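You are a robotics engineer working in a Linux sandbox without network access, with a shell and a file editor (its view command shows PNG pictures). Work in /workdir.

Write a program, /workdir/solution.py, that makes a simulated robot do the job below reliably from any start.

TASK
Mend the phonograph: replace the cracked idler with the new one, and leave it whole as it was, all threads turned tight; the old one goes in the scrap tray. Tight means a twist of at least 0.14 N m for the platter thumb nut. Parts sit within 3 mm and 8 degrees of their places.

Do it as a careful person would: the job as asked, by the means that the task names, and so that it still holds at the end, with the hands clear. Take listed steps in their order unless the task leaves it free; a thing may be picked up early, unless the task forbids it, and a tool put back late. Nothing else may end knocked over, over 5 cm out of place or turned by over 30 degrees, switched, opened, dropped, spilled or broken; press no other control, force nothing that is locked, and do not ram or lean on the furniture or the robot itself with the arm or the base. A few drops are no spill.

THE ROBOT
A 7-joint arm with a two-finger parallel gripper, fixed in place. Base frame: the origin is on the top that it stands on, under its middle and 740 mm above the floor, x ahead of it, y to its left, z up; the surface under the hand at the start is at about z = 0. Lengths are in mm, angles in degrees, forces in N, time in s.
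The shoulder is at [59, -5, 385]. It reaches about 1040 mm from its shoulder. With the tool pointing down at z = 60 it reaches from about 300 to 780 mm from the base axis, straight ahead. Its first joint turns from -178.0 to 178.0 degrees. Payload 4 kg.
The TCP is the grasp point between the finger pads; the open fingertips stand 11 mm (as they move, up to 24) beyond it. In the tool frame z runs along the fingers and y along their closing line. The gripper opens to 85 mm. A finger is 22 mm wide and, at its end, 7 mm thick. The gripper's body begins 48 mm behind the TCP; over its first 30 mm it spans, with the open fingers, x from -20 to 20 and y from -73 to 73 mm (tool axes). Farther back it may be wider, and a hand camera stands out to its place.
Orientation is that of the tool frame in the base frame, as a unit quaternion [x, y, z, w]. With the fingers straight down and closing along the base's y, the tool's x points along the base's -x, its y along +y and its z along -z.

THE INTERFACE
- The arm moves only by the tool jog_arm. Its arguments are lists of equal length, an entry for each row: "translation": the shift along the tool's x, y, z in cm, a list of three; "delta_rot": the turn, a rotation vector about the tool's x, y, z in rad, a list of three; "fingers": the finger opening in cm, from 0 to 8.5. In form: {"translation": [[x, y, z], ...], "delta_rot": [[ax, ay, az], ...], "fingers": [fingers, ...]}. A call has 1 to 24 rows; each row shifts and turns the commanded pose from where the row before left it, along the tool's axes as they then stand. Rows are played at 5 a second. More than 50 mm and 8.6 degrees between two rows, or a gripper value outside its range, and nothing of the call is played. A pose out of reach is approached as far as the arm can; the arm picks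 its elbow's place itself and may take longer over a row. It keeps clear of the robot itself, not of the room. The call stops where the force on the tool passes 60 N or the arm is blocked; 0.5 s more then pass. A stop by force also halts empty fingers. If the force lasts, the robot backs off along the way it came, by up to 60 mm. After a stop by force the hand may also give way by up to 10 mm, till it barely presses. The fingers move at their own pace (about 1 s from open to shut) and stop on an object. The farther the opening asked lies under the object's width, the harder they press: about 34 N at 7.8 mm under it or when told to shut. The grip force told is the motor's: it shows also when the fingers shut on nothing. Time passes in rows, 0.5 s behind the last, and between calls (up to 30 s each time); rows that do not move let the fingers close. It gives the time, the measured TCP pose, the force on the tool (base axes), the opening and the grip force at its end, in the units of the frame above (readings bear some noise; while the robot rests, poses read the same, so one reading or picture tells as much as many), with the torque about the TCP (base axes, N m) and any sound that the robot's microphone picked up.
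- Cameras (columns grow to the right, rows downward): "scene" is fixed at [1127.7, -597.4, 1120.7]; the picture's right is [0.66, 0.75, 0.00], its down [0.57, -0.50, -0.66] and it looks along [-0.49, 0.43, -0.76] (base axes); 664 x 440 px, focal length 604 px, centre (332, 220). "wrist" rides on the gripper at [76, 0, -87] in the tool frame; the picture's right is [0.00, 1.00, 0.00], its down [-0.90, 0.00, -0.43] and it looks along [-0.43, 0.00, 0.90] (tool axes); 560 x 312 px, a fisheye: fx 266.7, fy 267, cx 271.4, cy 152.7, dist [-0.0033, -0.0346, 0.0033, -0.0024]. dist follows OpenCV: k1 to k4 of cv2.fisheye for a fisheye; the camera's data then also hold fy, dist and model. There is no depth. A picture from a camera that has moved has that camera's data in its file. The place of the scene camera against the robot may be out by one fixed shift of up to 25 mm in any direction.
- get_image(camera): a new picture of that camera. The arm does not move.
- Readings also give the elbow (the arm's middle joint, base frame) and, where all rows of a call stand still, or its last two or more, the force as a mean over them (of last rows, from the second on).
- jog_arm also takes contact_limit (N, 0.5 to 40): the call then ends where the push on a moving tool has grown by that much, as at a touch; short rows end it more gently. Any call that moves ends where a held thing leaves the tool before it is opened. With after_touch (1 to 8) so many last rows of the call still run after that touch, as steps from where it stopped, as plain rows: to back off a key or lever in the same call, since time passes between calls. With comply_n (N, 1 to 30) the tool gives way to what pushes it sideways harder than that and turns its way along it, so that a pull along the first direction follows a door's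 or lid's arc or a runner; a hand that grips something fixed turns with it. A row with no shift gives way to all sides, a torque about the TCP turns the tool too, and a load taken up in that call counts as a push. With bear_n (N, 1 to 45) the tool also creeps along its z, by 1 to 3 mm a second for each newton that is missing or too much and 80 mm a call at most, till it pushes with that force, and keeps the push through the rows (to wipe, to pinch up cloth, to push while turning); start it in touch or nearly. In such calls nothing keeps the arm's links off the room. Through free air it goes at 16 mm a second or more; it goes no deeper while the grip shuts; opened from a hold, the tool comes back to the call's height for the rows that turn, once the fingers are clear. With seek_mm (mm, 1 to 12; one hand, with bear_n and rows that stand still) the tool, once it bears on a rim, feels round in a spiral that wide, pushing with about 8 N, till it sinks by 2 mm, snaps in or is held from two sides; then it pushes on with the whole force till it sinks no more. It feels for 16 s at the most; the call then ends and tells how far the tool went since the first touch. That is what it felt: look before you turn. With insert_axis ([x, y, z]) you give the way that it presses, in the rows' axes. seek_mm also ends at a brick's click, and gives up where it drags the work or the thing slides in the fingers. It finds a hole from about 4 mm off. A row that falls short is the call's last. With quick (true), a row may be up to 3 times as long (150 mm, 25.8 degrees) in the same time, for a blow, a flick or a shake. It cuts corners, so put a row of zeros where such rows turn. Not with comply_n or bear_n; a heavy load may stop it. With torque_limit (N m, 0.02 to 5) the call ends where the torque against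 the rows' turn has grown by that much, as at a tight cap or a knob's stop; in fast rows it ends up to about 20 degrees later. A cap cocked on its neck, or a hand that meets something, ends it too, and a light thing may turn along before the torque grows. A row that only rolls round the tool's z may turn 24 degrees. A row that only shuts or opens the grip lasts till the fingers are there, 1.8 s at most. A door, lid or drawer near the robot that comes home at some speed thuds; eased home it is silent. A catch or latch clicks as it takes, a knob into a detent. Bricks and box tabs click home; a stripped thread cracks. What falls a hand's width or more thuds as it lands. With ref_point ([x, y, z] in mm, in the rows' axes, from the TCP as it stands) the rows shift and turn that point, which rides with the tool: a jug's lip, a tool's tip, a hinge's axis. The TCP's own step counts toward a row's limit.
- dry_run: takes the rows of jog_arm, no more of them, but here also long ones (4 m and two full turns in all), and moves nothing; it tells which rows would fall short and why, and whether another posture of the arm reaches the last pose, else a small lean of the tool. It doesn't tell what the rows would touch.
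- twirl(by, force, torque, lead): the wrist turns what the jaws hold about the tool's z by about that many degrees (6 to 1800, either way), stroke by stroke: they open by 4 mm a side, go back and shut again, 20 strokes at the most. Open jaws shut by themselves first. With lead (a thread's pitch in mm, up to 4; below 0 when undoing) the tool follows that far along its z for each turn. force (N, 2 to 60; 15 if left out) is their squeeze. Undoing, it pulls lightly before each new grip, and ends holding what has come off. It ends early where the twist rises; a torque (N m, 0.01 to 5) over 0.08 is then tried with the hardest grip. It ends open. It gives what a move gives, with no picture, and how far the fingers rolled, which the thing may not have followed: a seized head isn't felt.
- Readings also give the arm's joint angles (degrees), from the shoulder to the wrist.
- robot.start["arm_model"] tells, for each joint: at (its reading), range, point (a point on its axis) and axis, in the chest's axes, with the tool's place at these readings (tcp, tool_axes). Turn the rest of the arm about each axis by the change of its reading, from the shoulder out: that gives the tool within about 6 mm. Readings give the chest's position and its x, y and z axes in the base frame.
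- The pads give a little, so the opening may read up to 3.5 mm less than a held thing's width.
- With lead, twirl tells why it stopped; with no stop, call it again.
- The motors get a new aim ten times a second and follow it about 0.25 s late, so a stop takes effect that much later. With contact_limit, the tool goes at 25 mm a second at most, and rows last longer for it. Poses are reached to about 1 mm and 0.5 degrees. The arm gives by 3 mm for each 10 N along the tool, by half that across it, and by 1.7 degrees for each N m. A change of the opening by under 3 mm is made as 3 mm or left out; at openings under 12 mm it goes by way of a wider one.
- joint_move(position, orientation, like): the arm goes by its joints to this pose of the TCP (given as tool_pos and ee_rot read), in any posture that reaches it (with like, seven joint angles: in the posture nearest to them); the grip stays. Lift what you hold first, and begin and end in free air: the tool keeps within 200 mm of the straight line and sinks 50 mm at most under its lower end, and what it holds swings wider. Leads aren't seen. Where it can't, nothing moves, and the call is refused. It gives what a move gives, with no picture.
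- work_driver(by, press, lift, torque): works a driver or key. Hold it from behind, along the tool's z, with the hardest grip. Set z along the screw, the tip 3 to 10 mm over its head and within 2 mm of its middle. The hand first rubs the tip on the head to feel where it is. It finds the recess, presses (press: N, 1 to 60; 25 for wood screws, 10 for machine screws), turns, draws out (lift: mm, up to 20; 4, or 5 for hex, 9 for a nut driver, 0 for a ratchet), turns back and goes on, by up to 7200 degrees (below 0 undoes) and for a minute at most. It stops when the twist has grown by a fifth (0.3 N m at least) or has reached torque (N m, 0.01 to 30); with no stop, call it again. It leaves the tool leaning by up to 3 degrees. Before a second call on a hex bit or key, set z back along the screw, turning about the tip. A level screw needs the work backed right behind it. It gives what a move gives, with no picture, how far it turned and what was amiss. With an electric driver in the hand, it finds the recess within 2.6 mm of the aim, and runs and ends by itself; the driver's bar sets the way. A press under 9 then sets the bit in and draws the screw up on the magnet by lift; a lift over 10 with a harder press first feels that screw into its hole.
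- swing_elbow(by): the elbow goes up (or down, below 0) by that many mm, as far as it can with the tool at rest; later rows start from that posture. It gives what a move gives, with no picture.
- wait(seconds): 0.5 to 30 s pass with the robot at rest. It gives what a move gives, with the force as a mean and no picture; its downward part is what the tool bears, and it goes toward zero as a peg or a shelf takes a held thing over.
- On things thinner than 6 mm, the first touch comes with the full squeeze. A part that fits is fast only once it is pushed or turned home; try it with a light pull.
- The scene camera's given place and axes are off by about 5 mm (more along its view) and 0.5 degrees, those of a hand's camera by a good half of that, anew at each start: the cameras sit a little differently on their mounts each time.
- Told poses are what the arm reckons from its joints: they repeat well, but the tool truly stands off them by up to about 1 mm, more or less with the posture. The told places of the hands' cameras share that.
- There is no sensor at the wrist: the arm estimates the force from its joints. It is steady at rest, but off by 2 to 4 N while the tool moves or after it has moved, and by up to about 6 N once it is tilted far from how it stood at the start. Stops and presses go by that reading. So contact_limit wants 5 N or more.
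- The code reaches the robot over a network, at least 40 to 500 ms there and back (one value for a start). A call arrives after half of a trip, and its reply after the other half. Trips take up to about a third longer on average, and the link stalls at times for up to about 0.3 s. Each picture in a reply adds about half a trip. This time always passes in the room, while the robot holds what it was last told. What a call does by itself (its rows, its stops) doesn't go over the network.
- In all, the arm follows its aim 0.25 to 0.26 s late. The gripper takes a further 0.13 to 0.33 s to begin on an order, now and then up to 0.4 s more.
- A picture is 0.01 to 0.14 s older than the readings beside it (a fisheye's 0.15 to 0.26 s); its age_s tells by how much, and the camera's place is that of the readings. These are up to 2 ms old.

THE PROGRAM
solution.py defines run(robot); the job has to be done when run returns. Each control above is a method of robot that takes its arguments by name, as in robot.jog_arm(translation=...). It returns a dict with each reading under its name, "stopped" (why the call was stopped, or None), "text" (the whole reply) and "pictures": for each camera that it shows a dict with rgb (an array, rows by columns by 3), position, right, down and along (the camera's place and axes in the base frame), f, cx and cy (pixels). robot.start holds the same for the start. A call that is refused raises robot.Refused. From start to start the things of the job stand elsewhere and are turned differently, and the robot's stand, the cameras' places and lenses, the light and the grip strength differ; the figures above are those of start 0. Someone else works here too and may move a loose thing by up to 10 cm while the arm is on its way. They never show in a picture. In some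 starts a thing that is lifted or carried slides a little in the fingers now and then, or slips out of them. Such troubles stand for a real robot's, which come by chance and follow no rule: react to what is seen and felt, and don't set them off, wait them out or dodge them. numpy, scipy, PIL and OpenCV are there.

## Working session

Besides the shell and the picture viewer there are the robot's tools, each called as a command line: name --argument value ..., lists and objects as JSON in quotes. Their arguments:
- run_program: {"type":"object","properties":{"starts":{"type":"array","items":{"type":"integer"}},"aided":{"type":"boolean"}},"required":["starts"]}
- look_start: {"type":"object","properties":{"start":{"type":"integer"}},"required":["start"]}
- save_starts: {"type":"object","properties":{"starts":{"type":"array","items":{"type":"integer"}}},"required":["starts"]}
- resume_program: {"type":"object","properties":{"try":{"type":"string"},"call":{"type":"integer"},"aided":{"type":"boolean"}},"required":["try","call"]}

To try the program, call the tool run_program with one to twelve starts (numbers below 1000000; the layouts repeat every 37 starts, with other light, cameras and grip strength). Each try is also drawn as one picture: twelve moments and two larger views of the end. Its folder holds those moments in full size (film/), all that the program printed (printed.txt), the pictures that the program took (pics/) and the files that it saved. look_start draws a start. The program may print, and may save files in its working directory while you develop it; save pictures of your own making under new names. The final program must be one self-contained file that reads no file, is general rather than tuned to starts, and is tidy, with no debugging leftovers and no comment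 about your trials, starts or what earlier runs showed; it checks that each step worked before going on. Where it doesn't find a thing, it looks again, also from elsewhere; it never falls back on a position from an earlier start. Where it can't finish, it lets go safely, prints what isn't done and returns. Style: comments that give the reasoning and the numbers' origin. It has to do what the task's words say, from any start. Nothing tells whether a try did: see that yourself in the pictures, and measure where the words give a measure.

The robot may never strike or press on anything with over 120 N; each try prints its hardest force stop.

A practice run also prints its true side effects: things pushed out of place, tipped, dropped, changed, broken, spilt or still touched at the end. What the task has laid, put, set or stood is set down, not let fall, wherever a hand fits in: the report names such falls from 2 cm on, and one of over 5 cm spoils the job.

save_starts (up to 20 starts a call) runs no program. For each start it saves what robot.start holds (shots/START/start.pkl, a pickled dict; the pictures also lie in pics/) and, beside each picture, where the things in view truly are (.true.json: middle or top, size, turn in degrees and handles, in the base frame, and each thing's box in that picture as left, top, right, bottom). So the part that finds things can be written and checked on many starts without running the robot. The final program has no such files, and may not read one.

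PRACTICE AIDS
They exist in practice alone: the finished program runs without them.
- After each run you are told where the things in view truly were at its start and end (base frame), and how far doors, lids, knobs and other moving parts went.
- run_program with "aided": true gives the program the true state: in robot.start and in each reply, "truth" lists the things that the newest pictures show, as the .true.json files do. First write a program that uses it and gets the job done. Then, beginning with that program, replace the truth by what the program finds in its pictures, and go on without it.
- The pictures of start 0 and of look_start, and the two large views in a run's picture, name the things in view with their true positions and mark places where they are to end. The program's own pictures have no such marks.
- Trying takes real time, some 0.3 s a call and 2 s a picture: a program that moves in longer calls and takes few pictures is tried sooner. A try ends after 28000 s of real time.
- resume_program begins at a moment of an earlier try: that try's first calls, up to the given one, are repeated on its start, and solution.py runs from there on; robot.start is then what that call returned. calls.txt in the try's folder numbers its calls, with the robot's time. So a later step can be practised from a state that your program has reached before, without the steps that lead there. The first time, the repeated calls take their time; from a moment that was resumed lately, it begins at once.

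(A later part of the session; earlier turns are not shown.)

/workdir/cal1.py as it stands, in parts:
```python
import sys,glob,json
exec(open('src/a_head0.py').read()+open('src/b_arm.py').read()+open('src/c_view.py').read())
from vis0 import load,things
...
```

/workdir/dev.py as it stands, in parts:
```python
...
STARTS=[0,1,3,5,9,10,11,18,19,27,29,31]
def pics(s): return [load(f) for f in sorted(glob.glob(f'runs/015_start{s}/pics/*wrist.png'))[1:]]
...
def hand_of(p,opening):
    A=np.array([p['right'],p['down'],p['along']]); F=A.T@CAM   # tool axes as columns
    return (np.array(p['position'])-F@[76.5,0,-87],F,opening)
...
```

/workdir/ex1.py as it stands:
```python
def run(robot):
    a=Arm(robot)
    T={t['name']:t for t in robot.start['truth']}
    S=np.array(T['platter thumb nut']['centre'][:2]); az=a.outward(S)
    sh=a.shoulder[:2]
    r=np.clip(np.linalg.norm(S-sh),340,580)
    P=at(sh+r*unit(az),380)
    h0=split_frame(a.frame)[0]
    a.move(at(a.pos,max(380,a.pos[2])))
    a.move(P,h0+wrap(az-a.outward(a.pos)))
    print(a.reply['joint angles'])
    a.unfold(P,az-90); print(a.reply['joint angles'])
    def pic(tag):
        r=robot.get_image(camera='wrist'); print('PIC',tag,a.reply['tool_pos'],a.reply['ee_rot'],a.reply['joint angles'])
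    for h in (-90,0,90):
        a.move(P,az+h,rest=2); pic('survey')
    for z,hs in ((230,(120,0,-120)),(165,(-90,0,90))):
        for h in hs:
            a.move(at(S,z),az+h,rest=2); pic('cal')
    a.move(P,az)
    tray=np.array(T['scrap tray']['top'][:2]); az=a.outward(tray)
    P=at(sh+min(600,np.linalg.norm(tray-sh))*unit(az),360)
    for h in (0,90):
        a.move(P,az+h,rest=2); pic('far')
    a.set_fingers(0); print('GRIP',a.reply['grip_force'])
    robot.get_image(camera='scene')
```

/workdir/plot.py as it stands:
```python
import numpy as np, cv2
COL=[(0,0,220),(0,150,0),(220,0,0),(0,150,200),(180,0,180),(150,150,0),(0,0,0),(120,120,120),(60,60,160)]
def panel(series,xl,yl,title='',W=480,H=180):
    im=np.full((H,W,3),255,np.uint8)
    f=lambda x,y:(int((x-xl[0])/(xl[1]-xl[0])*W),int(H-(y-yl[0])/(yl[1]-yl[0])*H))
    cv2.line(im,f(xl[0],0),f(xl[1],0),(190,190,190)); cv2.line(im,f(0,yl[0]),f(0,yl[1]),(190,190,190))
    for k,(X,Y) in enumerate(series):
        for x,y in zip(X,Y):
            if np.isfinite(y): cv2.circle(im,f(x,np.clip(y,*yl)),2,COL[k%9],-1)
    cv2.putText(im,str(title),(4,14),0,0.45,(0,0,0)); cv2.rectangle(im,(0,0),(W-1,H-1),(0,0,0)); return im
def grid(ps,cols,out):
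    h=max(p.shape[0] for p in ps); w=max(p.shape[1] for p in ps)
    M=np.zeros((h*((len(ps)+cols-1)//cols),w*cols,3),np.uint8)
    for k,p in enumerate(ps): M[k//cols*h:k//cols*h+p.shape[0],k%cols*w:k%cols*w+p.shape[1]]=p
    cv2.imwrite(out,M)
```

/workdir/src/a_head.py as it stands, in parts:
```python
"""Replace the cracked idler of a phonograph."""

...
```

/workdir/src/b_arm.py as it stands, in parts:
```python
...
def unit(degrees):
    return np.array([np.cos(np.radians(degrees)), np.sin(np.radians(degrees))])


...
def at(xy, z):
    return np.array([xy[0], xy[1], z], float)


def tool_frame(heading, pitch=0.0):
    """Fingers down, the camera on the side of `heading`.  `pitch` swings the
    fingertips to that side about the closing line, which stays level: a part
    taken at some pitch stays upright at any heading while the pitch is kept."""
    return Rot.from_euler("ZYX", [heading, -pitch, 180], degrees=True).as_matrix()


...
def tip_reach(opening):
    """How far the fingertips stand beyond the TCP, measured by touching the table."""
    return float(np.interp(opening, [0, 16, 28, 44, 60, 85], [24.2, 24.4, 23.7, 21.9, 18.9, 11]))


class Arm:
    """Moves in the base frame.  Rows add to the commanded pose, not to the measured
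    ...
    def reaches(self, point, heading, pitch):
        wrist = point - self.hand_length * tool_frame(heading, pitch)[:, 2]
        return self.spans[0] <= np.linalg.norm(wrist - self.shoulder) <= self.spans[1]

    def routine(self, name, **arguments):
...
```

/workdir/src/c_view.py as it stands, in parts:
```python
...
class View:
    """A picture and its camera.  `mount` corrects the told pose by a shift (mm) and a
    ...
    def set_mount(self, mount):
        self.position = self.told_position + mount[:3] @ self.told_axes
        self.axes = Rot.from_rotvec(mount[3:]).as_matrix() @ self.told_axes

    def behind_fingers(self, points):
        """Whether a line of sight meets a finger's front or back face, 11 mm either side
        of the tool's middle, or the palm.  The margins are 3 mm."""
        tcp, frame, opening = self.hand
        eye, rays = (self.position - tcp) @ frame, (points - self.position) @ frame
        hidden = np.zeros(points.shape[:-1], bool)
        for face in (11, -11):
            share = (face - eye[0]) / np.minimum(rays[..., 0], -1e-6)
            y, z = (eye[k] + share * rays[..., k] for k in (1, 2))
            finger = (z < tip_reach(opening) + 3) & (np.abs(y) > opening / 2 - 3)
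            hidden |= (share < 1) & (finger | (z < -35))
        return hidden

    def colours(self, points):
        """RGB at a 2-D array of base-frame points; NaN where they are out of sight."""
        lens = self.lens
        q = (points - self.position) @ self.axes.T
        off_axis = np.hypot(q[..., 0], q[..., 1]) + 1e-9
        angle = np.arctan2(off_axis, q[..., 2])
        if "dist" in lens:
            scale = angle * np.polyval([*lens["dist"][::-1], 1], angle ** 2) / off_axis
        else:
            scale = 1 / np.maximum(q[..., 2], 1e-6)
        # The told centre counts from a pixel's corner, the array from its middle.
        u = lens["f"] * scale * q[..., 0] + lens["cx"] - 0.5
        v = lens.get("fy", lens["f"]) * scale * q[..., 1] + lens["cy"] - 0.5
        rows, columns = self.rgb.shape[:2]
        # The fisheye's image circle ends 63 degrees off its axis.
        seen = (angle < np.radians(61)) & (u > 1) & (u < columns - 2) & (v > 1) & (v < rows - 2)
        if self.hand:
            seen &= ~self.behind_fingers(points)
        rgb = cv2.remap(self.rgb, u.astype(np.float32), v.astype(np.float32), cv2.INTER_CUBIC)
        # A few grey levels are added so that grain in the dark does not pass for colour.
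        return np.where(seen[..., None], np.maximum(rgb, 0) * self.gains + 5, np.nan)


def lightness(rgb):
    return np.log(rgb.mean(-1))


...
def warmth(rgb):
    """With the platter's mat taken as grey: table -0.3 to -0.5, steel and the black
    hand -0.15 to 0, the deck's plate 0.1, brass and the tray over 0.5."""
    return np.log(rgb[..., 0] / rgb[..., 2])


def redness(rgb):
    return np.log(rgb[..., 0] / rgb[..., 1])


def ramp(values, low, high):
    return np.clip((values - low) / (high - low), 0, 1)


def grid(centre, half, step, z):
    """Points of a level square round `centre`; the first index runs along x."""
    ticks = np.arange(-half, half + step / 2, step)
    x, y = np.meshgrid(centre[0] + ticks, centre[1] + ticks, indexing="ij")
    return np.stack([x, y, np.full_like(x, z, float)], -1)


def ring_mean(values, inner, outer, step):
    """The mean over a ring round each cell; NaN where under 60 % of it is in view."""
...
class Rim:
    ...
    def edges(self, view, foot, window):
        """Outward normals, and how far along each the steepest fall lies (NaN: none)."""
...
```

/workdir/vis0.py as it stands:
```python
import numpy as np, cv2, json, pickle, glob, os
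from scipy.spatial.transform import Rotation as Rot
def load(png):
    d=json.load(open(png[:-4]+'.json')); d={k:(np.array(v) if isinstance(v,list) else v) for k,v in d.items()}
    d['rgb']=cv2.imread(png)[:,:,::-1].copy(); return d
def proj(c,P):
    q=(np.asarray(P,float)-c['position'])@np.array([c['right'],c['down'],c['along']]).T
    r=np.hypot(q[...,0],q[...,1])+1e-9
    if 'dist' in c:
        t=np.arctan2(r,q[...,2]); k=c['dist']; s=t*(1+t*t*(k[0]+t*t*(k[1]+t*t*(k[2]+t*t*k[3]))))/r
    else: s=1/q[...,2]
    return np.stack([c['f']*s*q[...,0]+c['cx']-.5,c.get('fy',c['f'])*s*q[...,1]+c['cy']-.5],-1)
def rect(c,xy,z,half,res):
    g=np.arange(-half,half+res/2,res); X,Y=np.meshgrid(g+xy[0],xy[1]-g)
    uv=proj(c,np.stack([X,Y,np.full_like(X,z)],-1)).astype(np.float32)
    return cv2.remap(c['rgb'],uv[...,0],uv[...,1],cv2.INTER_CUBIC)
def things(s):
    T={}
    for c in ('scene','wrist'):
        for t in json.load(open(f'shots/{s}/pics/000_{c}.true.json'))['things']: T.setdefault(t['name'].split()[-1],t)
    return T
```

View /workdir/v/a.png

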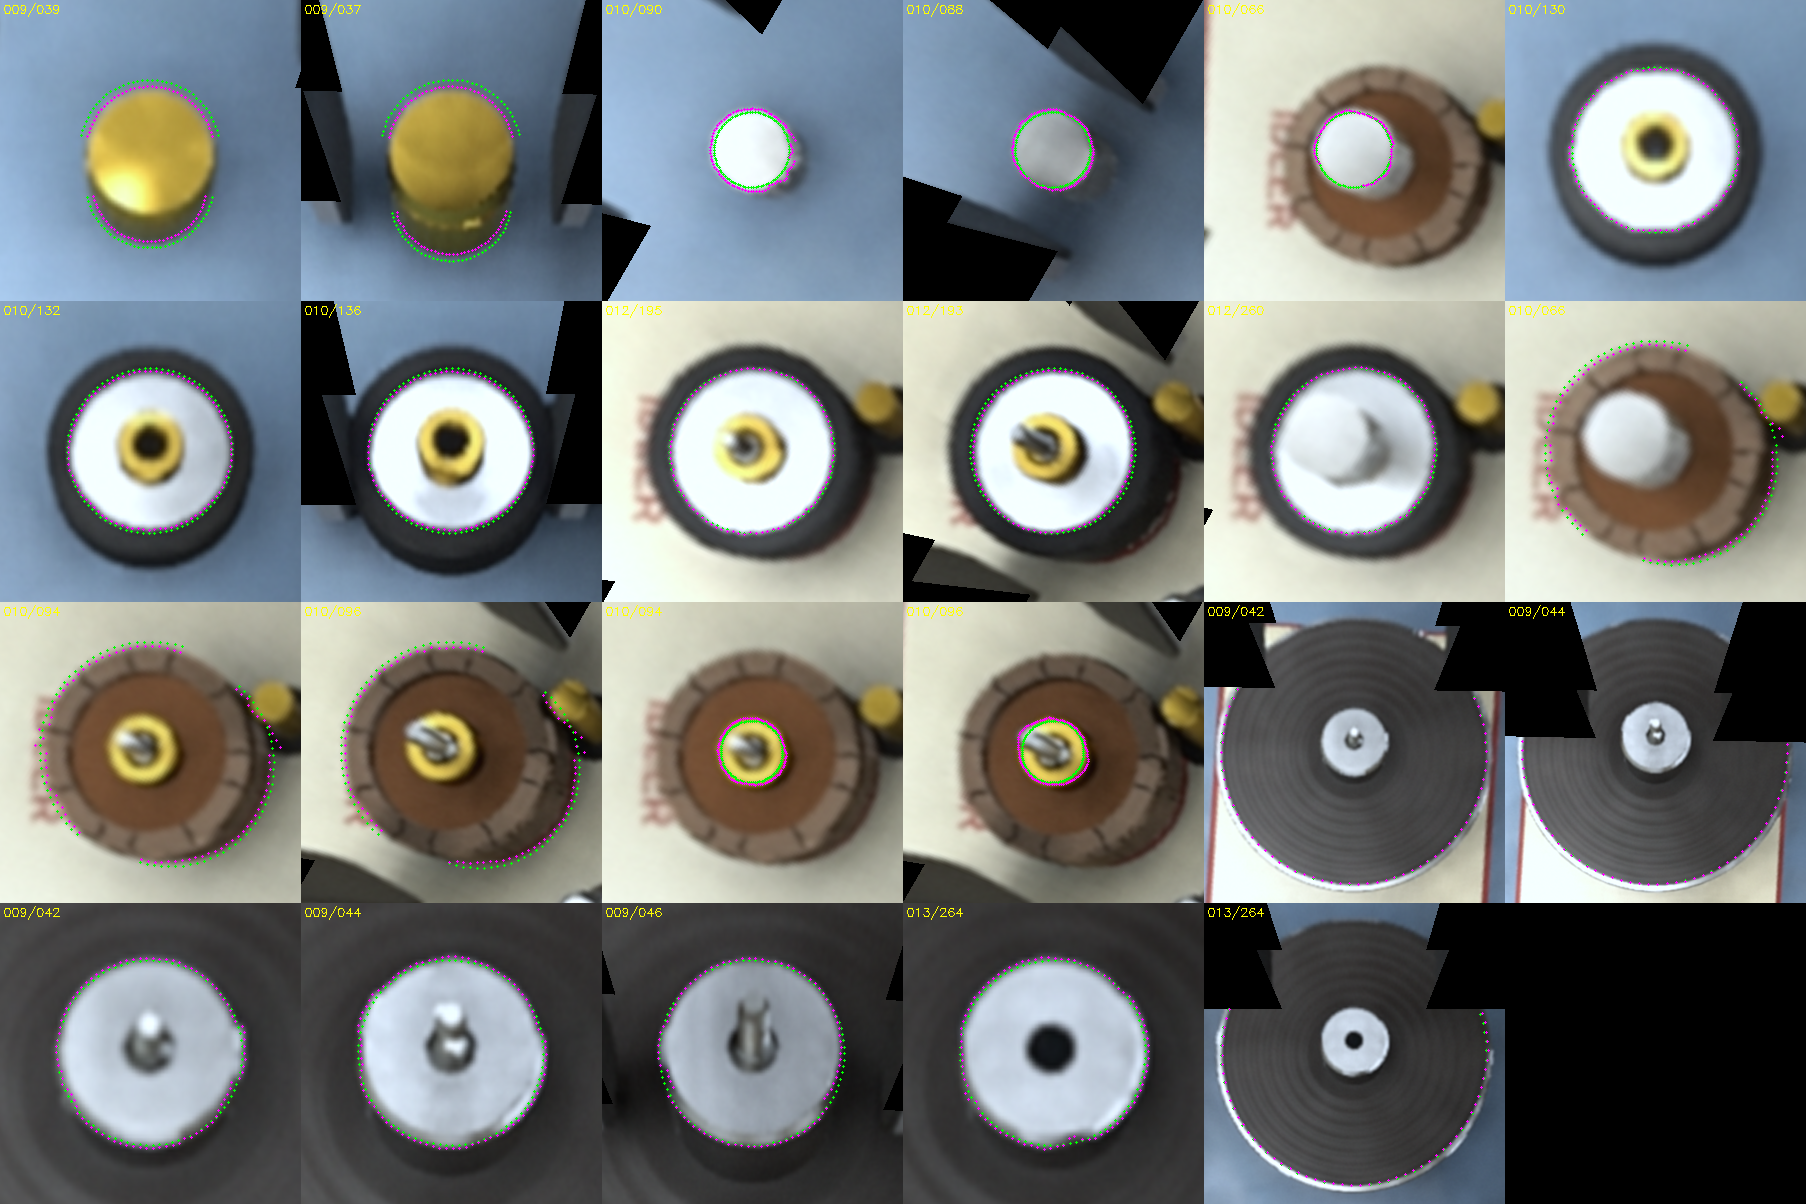

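```bash
cd /workdir && cat > src/d_find.py <<'EOF'


# ----------------------------------------------------------------- the things
# Each spot_* function scores a level view for its thing: about 1 where the thing
# stands alone, under 0.5 elsewhere.  The radii are those of the things, with a gap
# where a slanting view shows their sides.

def off_table(rgb):
    return ramp(warmth(rgb), -0.28, -0.16)


def brass(rgb):
    return ramp(warmth(rgb), 0.15, 0.4)


def spot_platter(rgb, step):
    """An evenly dark disc in brighter surroundings."""
    light = lightness(rgb)
    mat = ring_mean(light, 45, 72, step)
    spread = np.sqrt(np.maximum(ring_mean(light ** 2, 45, 72, step) - mat ** 2, 0))
    return (ring_mean(light, 86, 100, step) - mat - 1.5 * spread) / 0.7


def spot_deck(rgb, step):
    """The platter with the deck's red case round it; the robot's foot has none."""
    red = ring_mean(ramp(redness(rgb), 0.3, 0.5), 90, 190, step)
    return spot_platter(rgb, step) + 0.5 * ramp(np.nan_to_num(red), 0, 0.02) - 0.25


def spot_nut(rgb, step):
    return ring_mean(brass(rgb), 0, 11, step) - 1.5 * ring_mean(brass(rgb), 24, 32, step)


def spot_cap(rgb, step):
    return (ring_mean(off_table(rgb) - brass(rgb), 0, 6, step)
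            - 1.5 * ring_mean(off_table(rgb), 15, 22, step))


def spot_new_idler(rgb, step):
    """Black and steel but for its bush, and ringed by the table."""
    return (ring_mean(off_table(rgb) - brass(rgb), 9, 19, step)
            - 1.2 * ring_mean(off_table(rgb), 32, 40, step))


def spot_old_idler(rgb, step):
    brown = ramp(redness(rgb), 0.12, 0.25)
    return ring_mean(brown, 10, 20, step) - 1.5 * ring_mean(brown, 30, 38, step)


def spot_tray(rgb, step):
    yellow = ramp(warmth(rgb), 0.4, 0.6) * ramp(-redness(rgb), -0.5, -0.35)
    return (0.6 * ring_mean(yellow, 0, 50, step) + 0.6 * ring_mean(yellow, 50, 70, step)
            - 2 * ring_mean(yellow, 85, 100, step))


def sheen(rgb):
    """Sets bare steel off from the table whether it mirrors the sky or the hand."""
    return warmth(rgb) + 0.5 * lightness(rgb)


@dataclass(frozen=True)
class Thing:
    """Sizes in mm, measured in pictures and by touch.  Heights count from its foot."""
    name: str
    radius: float
    height: float
    spot: object
    level: float           # the height at which `spot` looks
    rims: tuple = ()
    width: float = 0.0     # where the fingers take it
    tips: float = 2.3      # how high the fingertips then stay


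MAT = Rim(79.5, 32, darkness, (0, 120))
DECK = Thing("deck", 175, 130, spot_deck, 95)
TRAY = Thing("scrap tray", 80, 22, spot_tray, 14)
PLATTER = Thing("platter", 85, 48, spot_platter, 32, (MAT,), width=38, tips=34.5)
NUT = Thing("thumb nut", 14, 17, spot_nut, 14,
            (Rim(12.7, 16, warmth, (100, 180)), Rim(12.7, 0.5, warmth, (0, 80))), width=28)
CAP = Thing("cap", 8, 11, spot_cap, 10, (Rim(8, 11, sheen),), width=16)
NEW_IDLER = Thing("new idler", 22, 12, spot_new_idler, 9, (Rim(16.3, 10.5, lightness),), width=44)
OLD_IDLER = Thing("cracked idler", 22, 12, spot_old_idler, 9, (Rim(6.7, 12, lightness),), width=44)

# The height of each part's foot in the whole phonograph.
SEAT = {PLATTER: 63.0, NUT: 111.0, OLD_IDLER: 63.0, NEW_IDLER: 63.0, CAP: 75.0}


def spot(view, thing, near, within):
    """The best score for a thing within that distance of `near`, and its foot there."""
    step = float(np.clip(thing.radius / 12, 1.5, 4))
    points = grid(near, within + thing.radius + 25, step, near[2] + thing.level)
    score = np.nan_to_num(thing.spot(view.colours(points), step), nan=-9)
    score[np.linalg.norm(points[..., :2] - near[:2], axis=-1) > within] = -9
    score = ndimage.gaussian_filter(np.maximum(score, 0), 0.7)
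    best = np.unravel_index(score.argmax(), score.shape)
    return score[best], at(points[best], near[2])


def grey_gains(view, spindle):
    """Gains that make the platter's mat grey."""
    points = grid(spindle, 70, 4, SEAT[PLATTER] + MAT.height)
    radius = np.linalg.norm(points[..., :2] - spindle[:2], axis=-1)
    mat = np.nanmedian(view.colours(points)[(radius > 45) & (radius < 70)], axis=0) - 5
    return view.gains * mat.mean() / mat


def calibrate(views, spindle):
    """Fit the hand camera's mount to the mat's edge as seen from several heights and
    sides.  Returns the mount, the spindle's place and the share of the edge that fits."""
    level = SEAT[PLATTER] + MAT.height
    # How far off the mount may be (mm, rad), the place (free) and the mat's radius.
    spread = np.r_[4, 4, 8, 0.008, 0.008, 0.008, 1e3, 1e3, 0.5]
    start = values = np.r_[np.zeros(6), spindle[:2], MAT.radius]
    for window in (14, 5, 2.5):
        foot, rays, looked = at(values[6:8], SEAT[PLATTER]), [], 0
        for view in views:
            view.set_mount(values[:6])
            normals, offsets = MAT.edges(view, foot, window)
            edge = at(foot, level) + normals * (MAT.radius + offsets)[:, None]
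            rays.append((edge[np.isfinite(offsets)] - view.position) @ view.axes.T)
            looked += len(offsets)

        def misfit(x):
            gaps = []
            for view, own in zip(views, rays):
                view.set_mount(x[:6])
                ways = own @ view.axes
                edge = view.position + ways * (level - view.position[2]) / ways[:, 2:]
                gaps.append(np.linalg.norm(edge[:, :2] - x[6:8], axis=1) - x[8])
            return np.concatenate([(x - start) / spread, *gaps])

        fit = optimize.least_squares(misfit, values, loss="soft_l1", f_scale=0.3,
                                     x_scale=np.minimum(spread, 4))
        values = fit.x
    return values[:6], values[6:8], np.sum(np.abs(fit.fun[9:]) < 1) / max(looked, 1)


class Room:
    """A height map of the table: bare top, low things, the deck, and all the rest,
    which counts as tall: the leaflet, the robot's foot, and what lies off the table."""

    STEP, LOW, TALL = 5.0, 22.0, 300.0

    def __init__(self, views, places):
        self.places = places
        self.points = grid((400, 0), 900, self.STEP, 0)
        # One clear sight of the top is enough: in other views something may hide it.
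        bare = np.any([cv2.blur((warmth(v.colours(self.points)) < -0.22) * 1.0, (3, 3)) > 0.6
                       for v in views], axis=0)
        # The deck is 280 x 210 with its middle 30 mm off the spindle.  It is turned the
        # way that leaves bare top round it and none within it.
        outside = min((self.beyond_deck(yaw) for yaw in range(0, 360, 4)),
                      key=lambda d: 2 * bare[d < 0].mean() - bare[(d > 25) & (d < 50)].mean())
        # Seen from aside, the deck hides up to 45 mm of the top round it.
        deck = (outside < 45) & ~bare
        rest = ~bare & ~deck
        if TRAY in places:
            rest &= self.distance(places[TRAY]) > TRAY.radius + 5
        tall = ndimage.minimum_filter(rest, 13, mode="nearest")
        tall = ndimage.binary_dilation(tall, np.ones((3, 3)), 10, rest)
        self.fixed = np.select([tall, deck, ~bare], [self.TALL, DECK.height, self.LOW], 0.0)

    def beyond_deck(self, yaw):
        offsets = self.points[..., :2] - self.places[DECK][:2]
        return np.maximum(np.abs(offsets @ unit(yaw) - 30) - 140, np.abs(offsets @ unit(yaw + 90)) - 105)

    def distance(self, place):
        return np.linalg.norm(self.points[..., :2] - place[:2], axis=-1)

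    def heights(self, without=None):
        """The map with the loose things at their present places, one of them left out."""
        heights = self.fixed.copy()
        if without in self.places:
            heights[(self.distance(self.places[without]) < without.radius + 12) & (heights <= self.LOW)] = 0
        for thing, foot in self.places.items():
            if thing not in (without, DECK):
                covered = self.distance(foot) < thing.radius
                heights[covered] = np.maximum(heights[covered], foot[2] + thing.height)
        return heights

    def clearance(self, above, without=None):
        """For each cell, the distance to the nearest thing higher than `above`."""
        return ndimage.distance_transform_edt(self.heights(without) <= above) * self.STEP

    def read(self, values, points):
        cells = np.rint((points[..., :2] - self.points[0, 0, :2]) / self.STEP).astype(int)
        cells = np.clip(cells, 0, len(values) - 1)
        return values[cells[..., 0], cells[..., 1]]
EOF
cat > rm1.py <<'EOF'
from dev import *
import time
ps=[]
for s in STARTS:
    T=things(s); P=pics(s); t0=time.time()
    V=[View(p,hand=hand_of(p,85)) for p in P]
    sc,S=max((spot(v,DECK,at(T['nut']['centre'],0),150) for v in V[:3]),key=lambda a:a[0])
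    g=grey_gains(V[1],S)
    for v in V: v.gains=g
    M,S,q=calibrate(V[:9],S)
    for v in V: v.set_mount(M)
    t1=time.time()
    pl={DECK:at(S,0)}; txt=''
    for th,key in ((TRAY,'tray'),(NEW_IDLER,'idler')):
        tr=np.array(T[key].get('top',T[key].get('centre')))
        r=[spot(v,th,np.array([60,0,0.]),950) for v in V[:3]+V[9:]]
        txt+=f' {key} '+' '.join(f'{a:.2f}/{np.linalg.norm((b-tr)[:2]):.0f}' for a,b in r)
        pl[th]=max(r,key=lambda a:a[0])[1]
    t2=time.time()
    R=Room(V[:3]+V[9:],pl)
    print(s,round(sc,2),np.round(M[:3],1),np.round(np.degrees(M[3:]),2),np.round(S-T['nut']['centre'][:2],1),round(q,2),txt,np.round([t1-t0,t2-t1,time.time()-t2],1))
    H=R.heights(); im=cv2.applyColorMap((np.sqrt(H/300)*255).astype(np.uint8),cv2.COLORMAP_JET); ps.append(cv2.resize(im[::-1,::-1],None,fx=1.3,fy=1.3))
mont(ps,4,'v/a.png')
EOF
python rm1.py
```

```text
0 1.19 [-1.2  0.9 -1.7] [-0.19 -0.45  0.04] [-0.7  0.3] 0.96  tray 0.96/6 0.33/986 0.89/5 0.63/11 0.61/1 idler 0.96/3 0.47/338 0.97/3 0.99/0 0.99/2 [0.1 2.8 0.2]
1 1.21 [ 0.5  0.2 -4.1] [-0.1   0.06  0.08] [-0.5  0.3] 0.98  tray 0.12/1013 0.31/1110 0.05/1015 0.26/63 0.88/3 idler 0.95/3 0.48/439 0.99/0 0.99/2 0.97/3 [0.1 2.5 0.2]
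3 1.26 [ 0.7 -4.3 12.5] [-0.1   0.23 -0.02] [-0.1  0.4] 0.98  tray 0.07/560 0.30/669 0.98/8 idler 0.94/6 0.36/789 0.92/2 [0.1 1.7 0.2]
5 1.21 [-1.   1.2  1.9] [ 0.03 -0.11 -0.07] [-0.7 -0.2] 0.99  tray 0.06/492 0.30/868 0.25/519 0.28/815 0.31/1 idler 0.96/4 0.41/411 0.38/783 0.99/0 0.99/2 [0.1 2.8 0.2]
9 1.14 [ 2.1 -1.6  2.6] [-0.2  -0.3  -0.04] [0.5 1.6] 0.93  tray 0.92/2 0.32/543 0.92/4 0.88/4 0.85/4 idler 0.98/2 0.45/551 0.99/2 0.98/1 0.98/4 [0.1 3.3 0.4]
10 1.16 [ 2.7  3.1 -0.5] [-0.06 -0.18  0.7 ] [ 0.5 -0.8] 0.97  tray 0.62/2 0.84/4 0.89/4 idler 0.61/10 0.48/520 0.46/520 [0.1 1.6 0.2]
11 1.24 [2.  0.1 3.7] [-0.2  -0.12  0.43] [0.1 0.4] 0.99  tray 0.93/4 0.21/826 0.71/2 idler 0.97/5 0.43/570 0.98/1 [0.1 1.8 0.2]
18 1.21 [-1.9  0.4  9.2] [-0.28 -0.14  0.34] [-0.3  0.4] 0.97  tray 0.96/4 0.15/882 0.88/4 0.24/45 0.43/2 idler 0.98/5 0.44/404 0.97/3 1.00/1 0.99/3 [0.1 3.1 0.3]
19 1.24 [1.  0.7 3.9] [-0.47 -0.28 -0.  ] [ 0.2 -0.6] 0.98  tray 0.94/4 0.33/970 0.93/4 0.20/807 0.89/2 idler 0.96/4 0.43/400 0.98/3 0.97/0 0.98/0 [0.2 3.3 0.3]
27 1.22 [-0.9  0.2  4.7] [ 0.04 -0.15  0.  ] [-0.1  0.3] 0.97  tray 0.93/4 0.24/924 0.96/1 idler 0.96/4 0.44/389 0.96/3 [0.2 2.1 0.3]
29 1.22 [ 0.5 -0.3 12.3] [ 0.01 -0.08 -0.02] [ 0.1 -0.2] 0.96  tray 0.92/4 0.25/876 0.91/3 0.88/1 0.85/1 idler 0.99/6 0.45/615 0.98/4 1.00/2 0.99/4 [0.2 3.4 0.3]
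31 1.18 [-0.1  1.5 -0.4] [-0.18 -0.22  0.61] [-0.8  0.5] 0.98  tray 0.31/37 0.15/415 0.65/2 0.80/2 0.68/2 idler 0.44/357 0.72/5 0.62/0 0.96/4 0.80/6 [0.1 3.  0.3]
```

View /workdir/v/a.png

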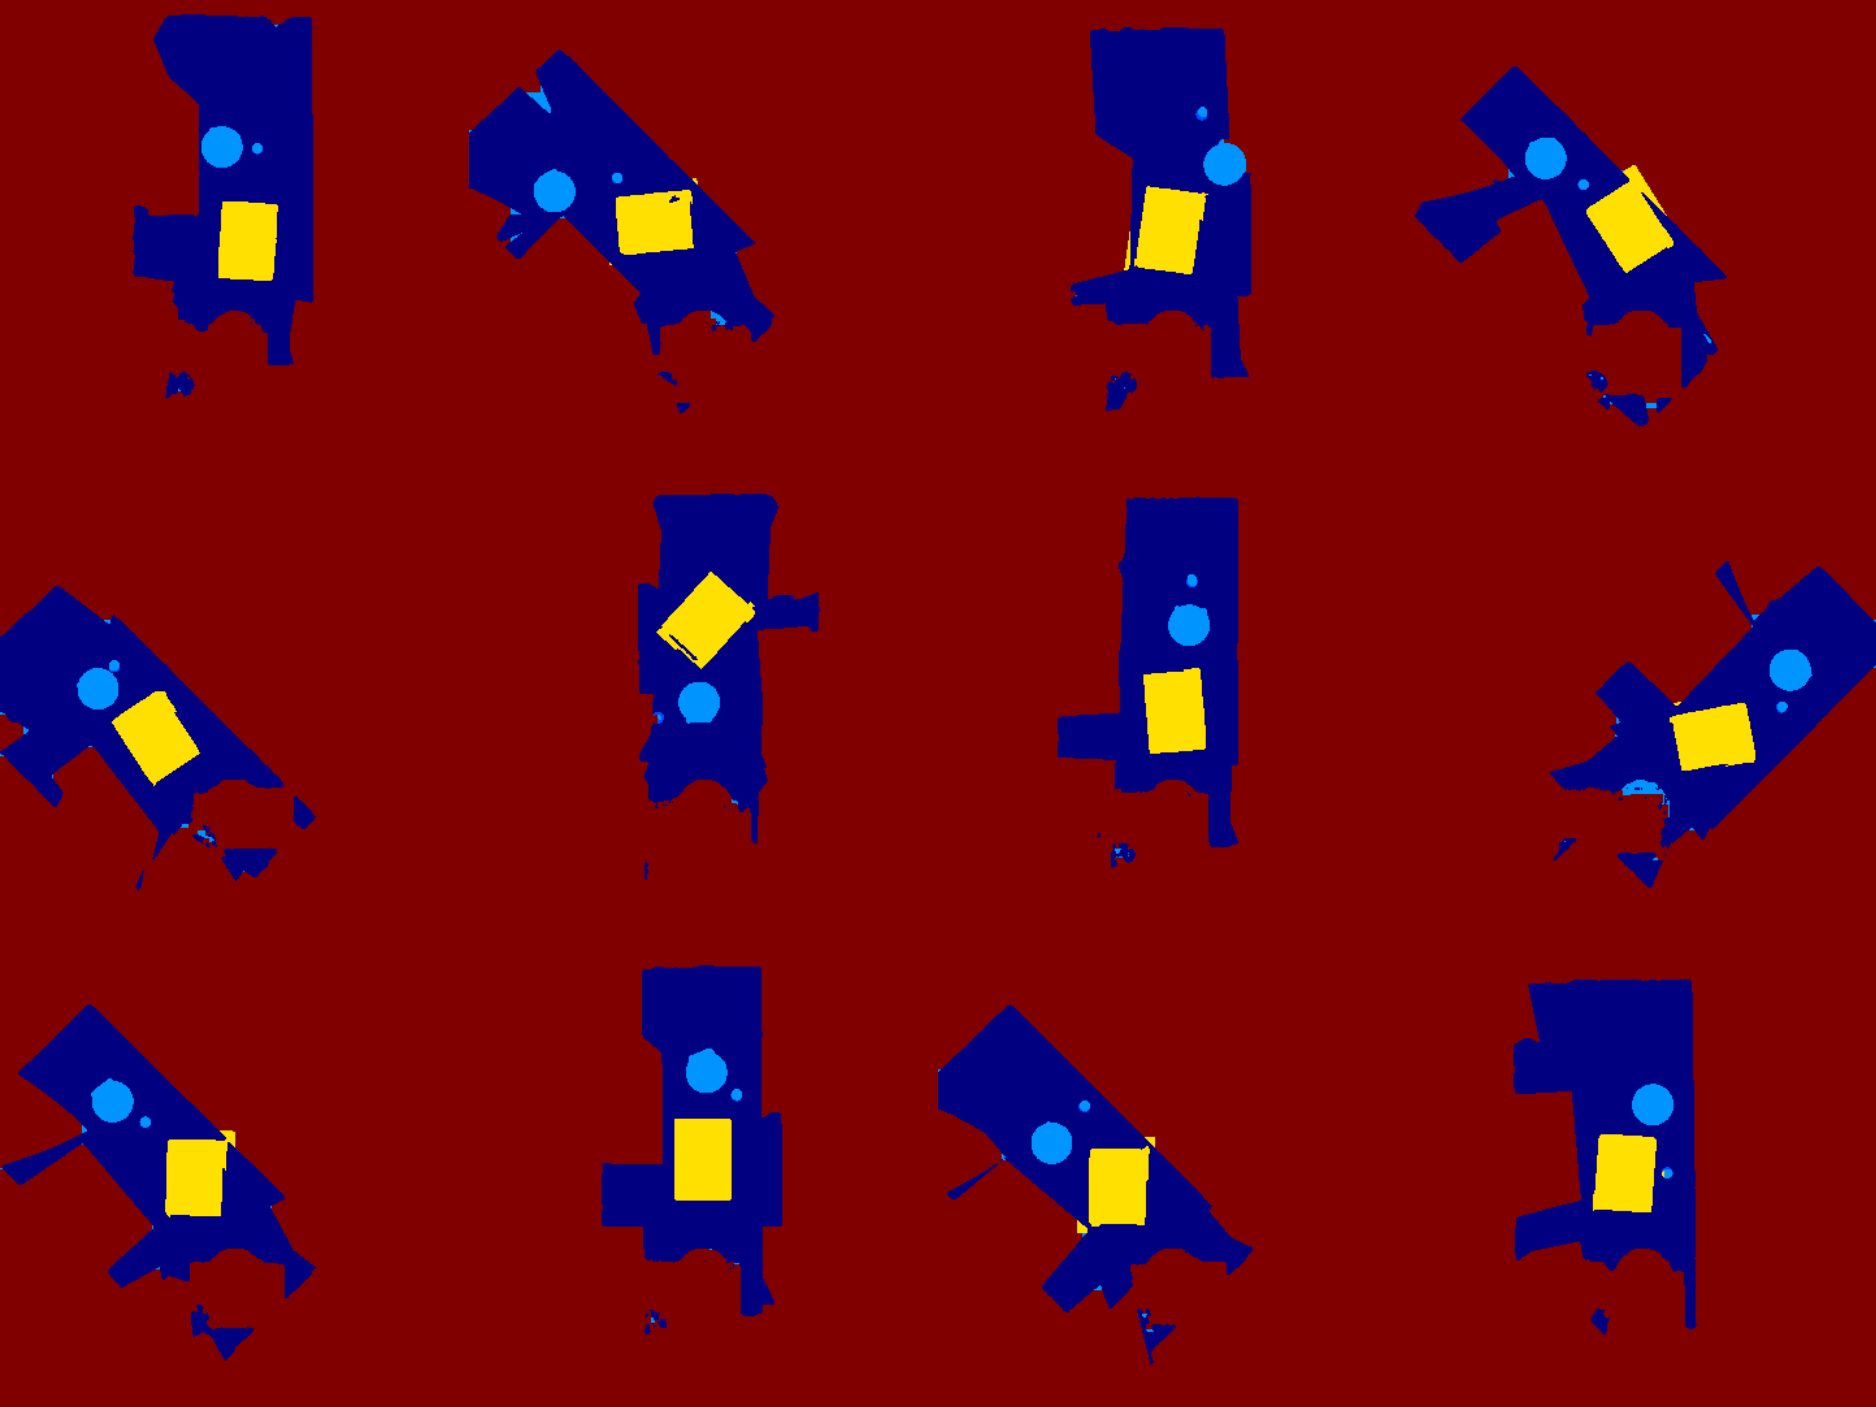

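```bash
cd /workdir && cat > t1.py <<'EOF'
from dev import *
ps=[]
for s,j in ((5,10),(5,9),(18,10),(0,9),(31,2),(10,0),(3,2),(1,10),(31,10),(11,2)):
    T=things(s); P=pics(s); V=[View(p) for p in P]
    g=grey_gains(V[1],at(T['nut']['centre'],0)); v=V[j]; v.gains=g
    tr=np.array(T['tray'].get('top',T['tray'].get('centre')))
    c=v.colours(grid(tr,200,2,14)); y=np.nan_to_num(np.log(c[...,1]**2/c[...,0]/c[...,2]))
    f=lambda y,a,b:cv2.applyColorMap((ramp(y,a,b)*255).astype(np.uint8),cv2.COLORMAP_JET)
    ps.append(np.hstack([np.nan_to_num(c).clip(0,255).astype(np.uint8)[:,:,::-1],f(y,-.1,.4),f(np.nan_to_num(warmth(c)),-.5,.75)]))
mont(ps,3,'v/a.png')
ps=[]
for f,op in (('015_start0/pics/008',85),('015_start3/pics/008',85),('009_start0/pics/042',60),('010_start0/pics/090',40),('010_start0/pics/081',16),('015_start29/pics/008',85)):
    fn=f'runs/{f}_wrist.png'
    if not os.path.exists(fn): fn=sorted(glob.glob(fn[:-13]+'*wrist.png'))[2]
    p=load(fn); v=View(p,hand=hand_of(p,op))
    uu,vv=np.meshgrid(np.arange(560),np.arange(312)); x=(uu-p['cx'])/p['f']; y=(vv-p['cy'])/p['f']; r=np.hypot(x,y)+1e-9; t=r.copy()
    for _ in range(20): t=r/np.polyval([*p['dist'][::-1],1],np.minimum(t,1.25)**2)
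    P=v.position+300*np.stack([np.sin(t)*x/r,np.sin(t)*y/r,np.cos(t)],-1)@v.axes
    im=p['rgb'][:,:,::-1].copy(); im[v.behind_fingers(P),2]=160; ps.append(im)
mont(ps,3,'v/b.png')
EOF
python t1.py
```

```text
(no output)
```

View /workdir/v/a.png

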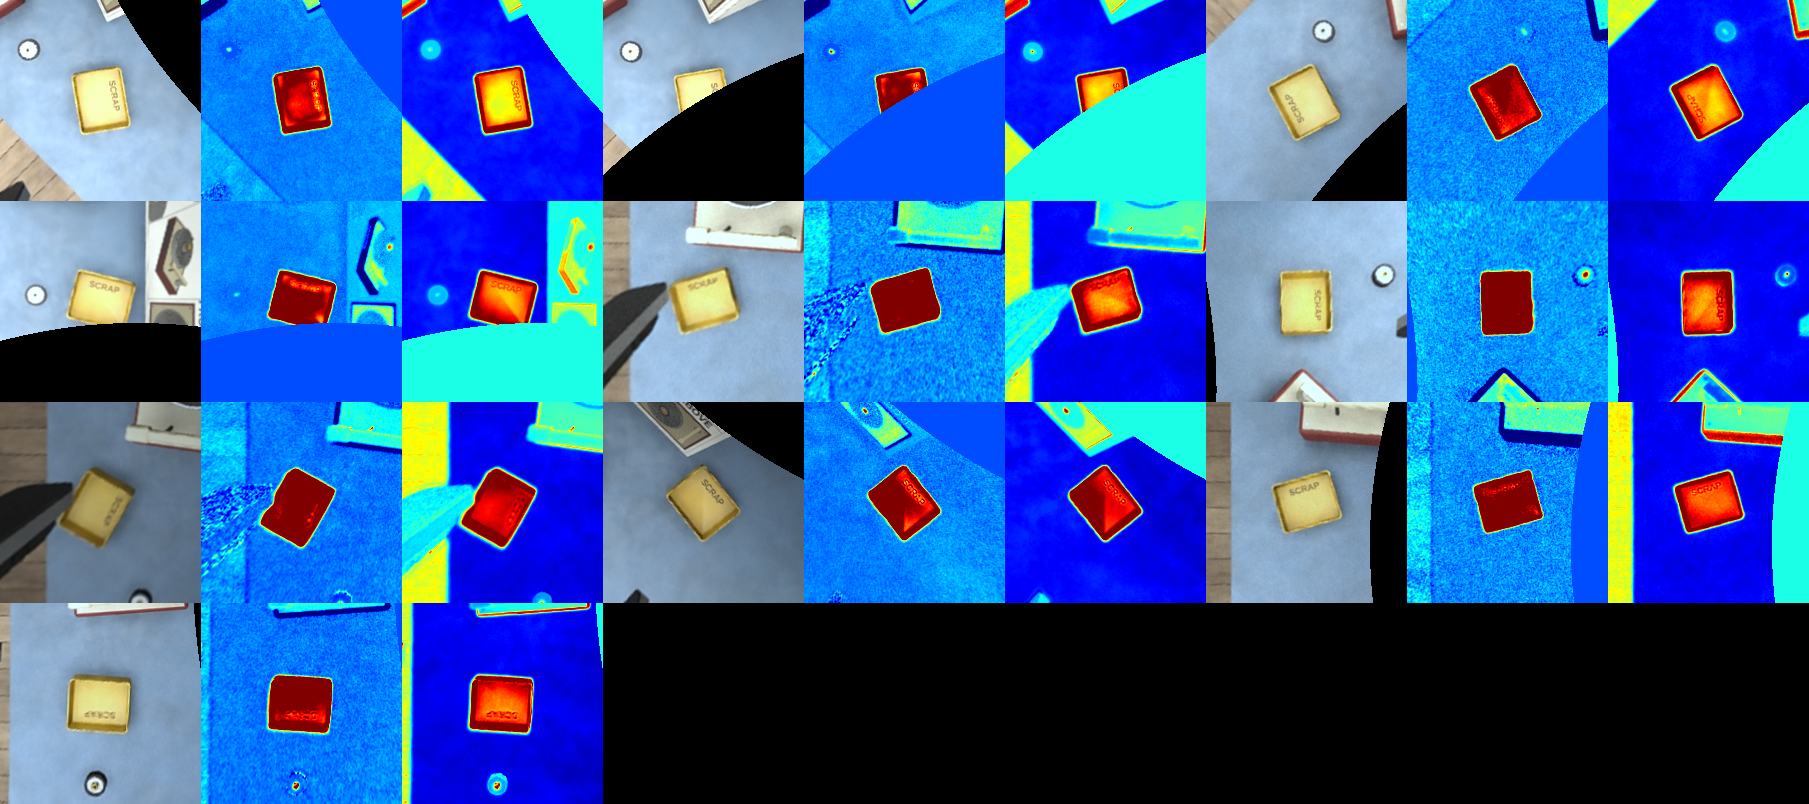

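View /workdir/v/b.png

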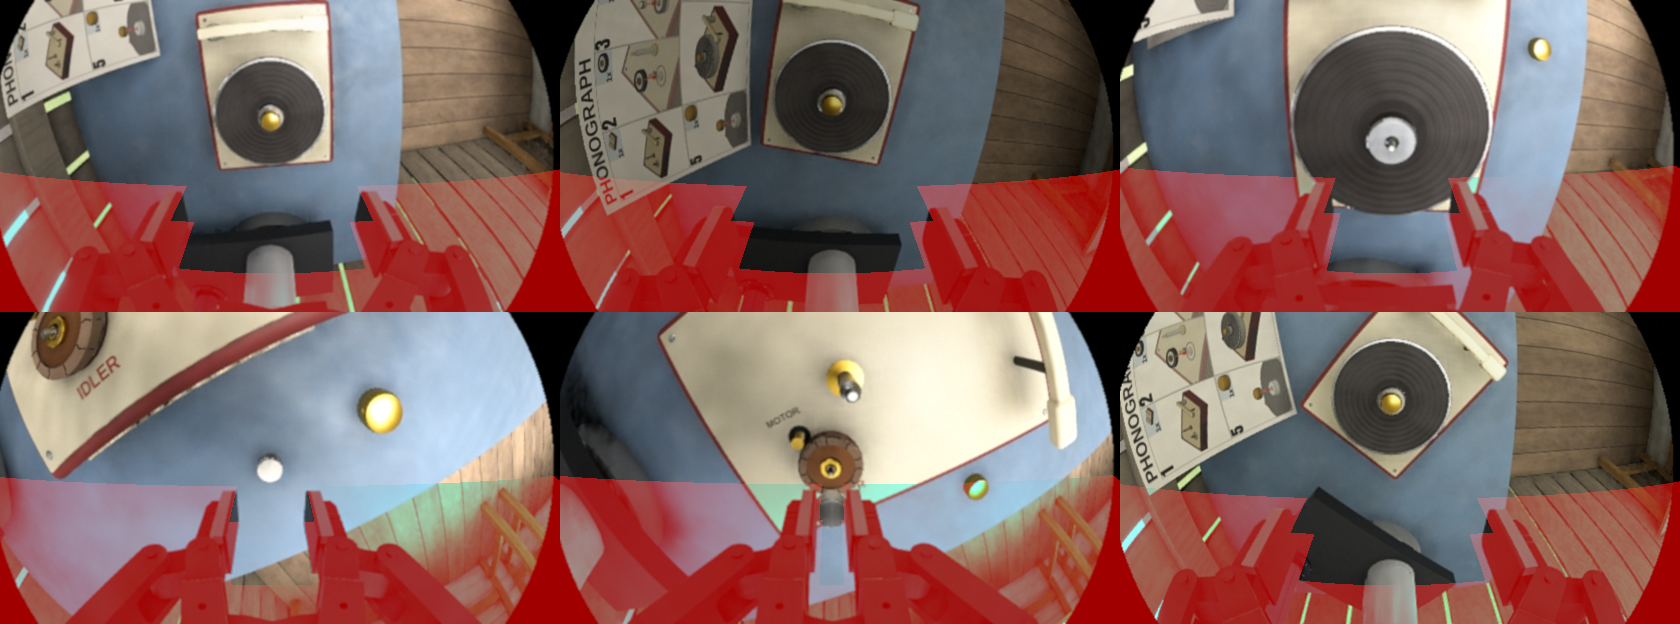

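```bash
cd /workdir && python - <<'EOF'
s=open('src/c_view.py').read()
a=s.index('    def behind_fingers'); b=s.index('    def colours')
s=s[:a]+'''    def behind_fingers(self, points):
        """Whether a line of sight meets the palm, a finger (11 mm either side of the
        tool's middle) or the links that slope back from it.  The margins are 3 mm."""
        tcp, frame, opening = self.hand
        eye, rays = (self.position - tcp) @ frame, (points - self.position) @ frame
        hidden = np.zeros(points.shape[:-1], bool)
        for x in (11, 4, -4, -11):
            share = (x - eye[0]) / np.minimum(rays[..., 0], -1e-6)
            aside = np.abs(eye[1] + share * rays[..., 1]) - opening / 2
            z = eye[2] + share * rays[..., 2]
            finger = (aside > -3) & (z < tip_reach(opening) + 3 - 1.2 * np.maximum(aside - 12, 0))
            hidden |= (share < 1) & (finger | (z < -35))
        return hidden

'''+s[b:]
s=s.replace('''def ramp(''','''def yellowness(rgb):
    """Over 0.3 for the tray, also where it glares; under 0.15 for wood and the plate."""
    return np.log(rgb[..., 1] ** 2 / (rgb[..., 0] * rgb[..., 2]))


def ramp(''')
open('src/c_view.py','w').write(s)
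s=open('src/d_find.py').read()
s=s.replace("yellow = ramp(warmth(rgb), 0.4, 0.6) * ramp(-redness(rgb), -0.5, -0.35)","yellow = ramp(yellowness(rgb), 0.17, 0.25) * ramp(warmth(rgb), 0.1, 0.2)")
open('src/d_find.py','w').write(s)
s=open('src/b_arm.py').read()
s=s.replace('''        wrist = point - self.hand_length * tool_frame(heading, pitch)[:, 2]
        return self.spans[0] <= np.linalg.norm(wrist - self.shoulder) <= self.spans[1]
''','''        wrist = point - self.hand_length * tool_frame(heading, pitch)[:, 2]
        return self.spans[0] <= np.linalg.norm(wrist - self.shoulder) <= self.spans[1]
''')
open('src/b_arm.py','w').write(s)
EOF
python t1.py; python rm1.py | cut -c1-220; python -c "
from dev import *
import pickle
class R: start=pickle.load(open('shots/0/start.pkl','rb'))
a=Arm(R); print(a.spans,a.shoulder,a.hand_length)"
```

```text
0 1.19 [-1.2  0.9 -1.7] [-0.19 -0.45  0.04] [-0.7  0.3] 0.96  tray 0.98/5 0.21/978 0.93/1 1.01/15 0.92/1 idler 0.96/3 0.47/338 0.97/3 0.99/0 0.99/2 [0.2 3.4 0.2]
1 1.21 [ 0.5  0.2 -4.1] [-0.1   0.06  0.08] [-0.5  0.3] 0.98  tray 0.07/1149 0.19/1049 0.16/1018 0.35/590 0.93/3 idler 0.95/3 0.48/439 0.99/0 0.99/2 0.97/3 [0.1 3.6 0.3]
3 1.26 [ 0.7 -4.3 12.5] [-0.1   0.23 -0.02] [-0.1  0.4] 0.98  tray 0.08/364 0.26/738 1.05/9 idler 0.94/6 0.36/789 0.92/2 [0.2 2.  0.2]
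5 1.21 [-1.   1.2  1.9] [ 0.03 -0.11 -0.07] [-0.7 -0.2] 0.99  tray 0.12/80 0.15/876 0.08/1232 0.52/37 0.93/1 idler 0.96/4 0.41/411 0.38/783 0.99/0 0.99/2 [0.1 3.  0.2]
9 1.14 [ 2.1 -1.6  2.6] [-0.2  -0.3  -0.04] [0.5 1.6] 0.93  tray 0.96/4 0.28/1032 0.95/4 0.91/4 0.91/4 idler 0.98/2 0.45/551 0.99/2 0.98/1 0.98/4 [0.1 3.4 0.3]
10 1.16 [ 2.7  3.1 -0.5] [-0.06 -0.18  0.7 ] [ 0.5 -0.8] 0.97  tray 0.95/4 0.96/4 0.95/4 idler 0.62/10 0.58/12 0.54/435 [0.2 2.3 0.2]
11 1.24 [2.  0.1 3.7] [-0.2  -0.12  0.43] [0.1 0.4] 0.99  tray 0.97/4 0.20/828 0.98/2 idler 0.97/5 0.43/570 0.98/1 [0.2 2.  0.2]
18 1.21 [-2.   0.4  9.2] [-0.28 -0.15  0.35] [-0.3  0.4] 0.97  tray 1.00/4 0.16/918 1.00/4 0.42/44 0.94/2 idler 0.98/5 0.44/404 0.97/3 1.00/1 0.99/3 [0.1 3.3 0.3]
19 1.24 [1.  0.7 3.9] [-0.47 -0.28 -0.  ] [ 0.2 -0.6] 0.98  tray 0.98/4 0.18/978 0.98/4 0.25/852 0.93/2 idler 0.96/4 0.43/400 0.98/3 0.97/0 0.98/0 [0.1 3.3 0.3]
27 1.22 [-0.9  0.2  4.7] [ 0.04 -0.15  0.  ] [-0.1  0.3] 0.97  tray 0.97/4 0.20/1115 0.99/1 idler 0.96/4 0.44/389 0.96/3 [0.1 1.9 0.2]
29 1.22 [ 0.5 -0.2 12.2] [ 0.01 -0.08 -0.02] [ 0.1 -0.2] 0.96  tray 0.96/3 0.19/1179 0.95/3 0.92/1 0.92/1 idler 0.99/6 0.46/976 0.98/4 1.00/2 0.99/4 [0.3 3.5 0.3]
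31 1.18 [-0.1  1.5 -0.4] [-0.18 -0.22  0.6 ] [-0.8  0.5] 0.98  tray 0.58/37 0.37/968 0.97/4 0.92/2 0.91/2 idler 0.54/720 0.72/5 0.62/0 0.96/4 0.79/6 [0.1 3.5 0.3]
[259.66120691 721.98449494] [ 6.000e+01 -1.000e-01  3.848e+02] 309.50008077543373
```

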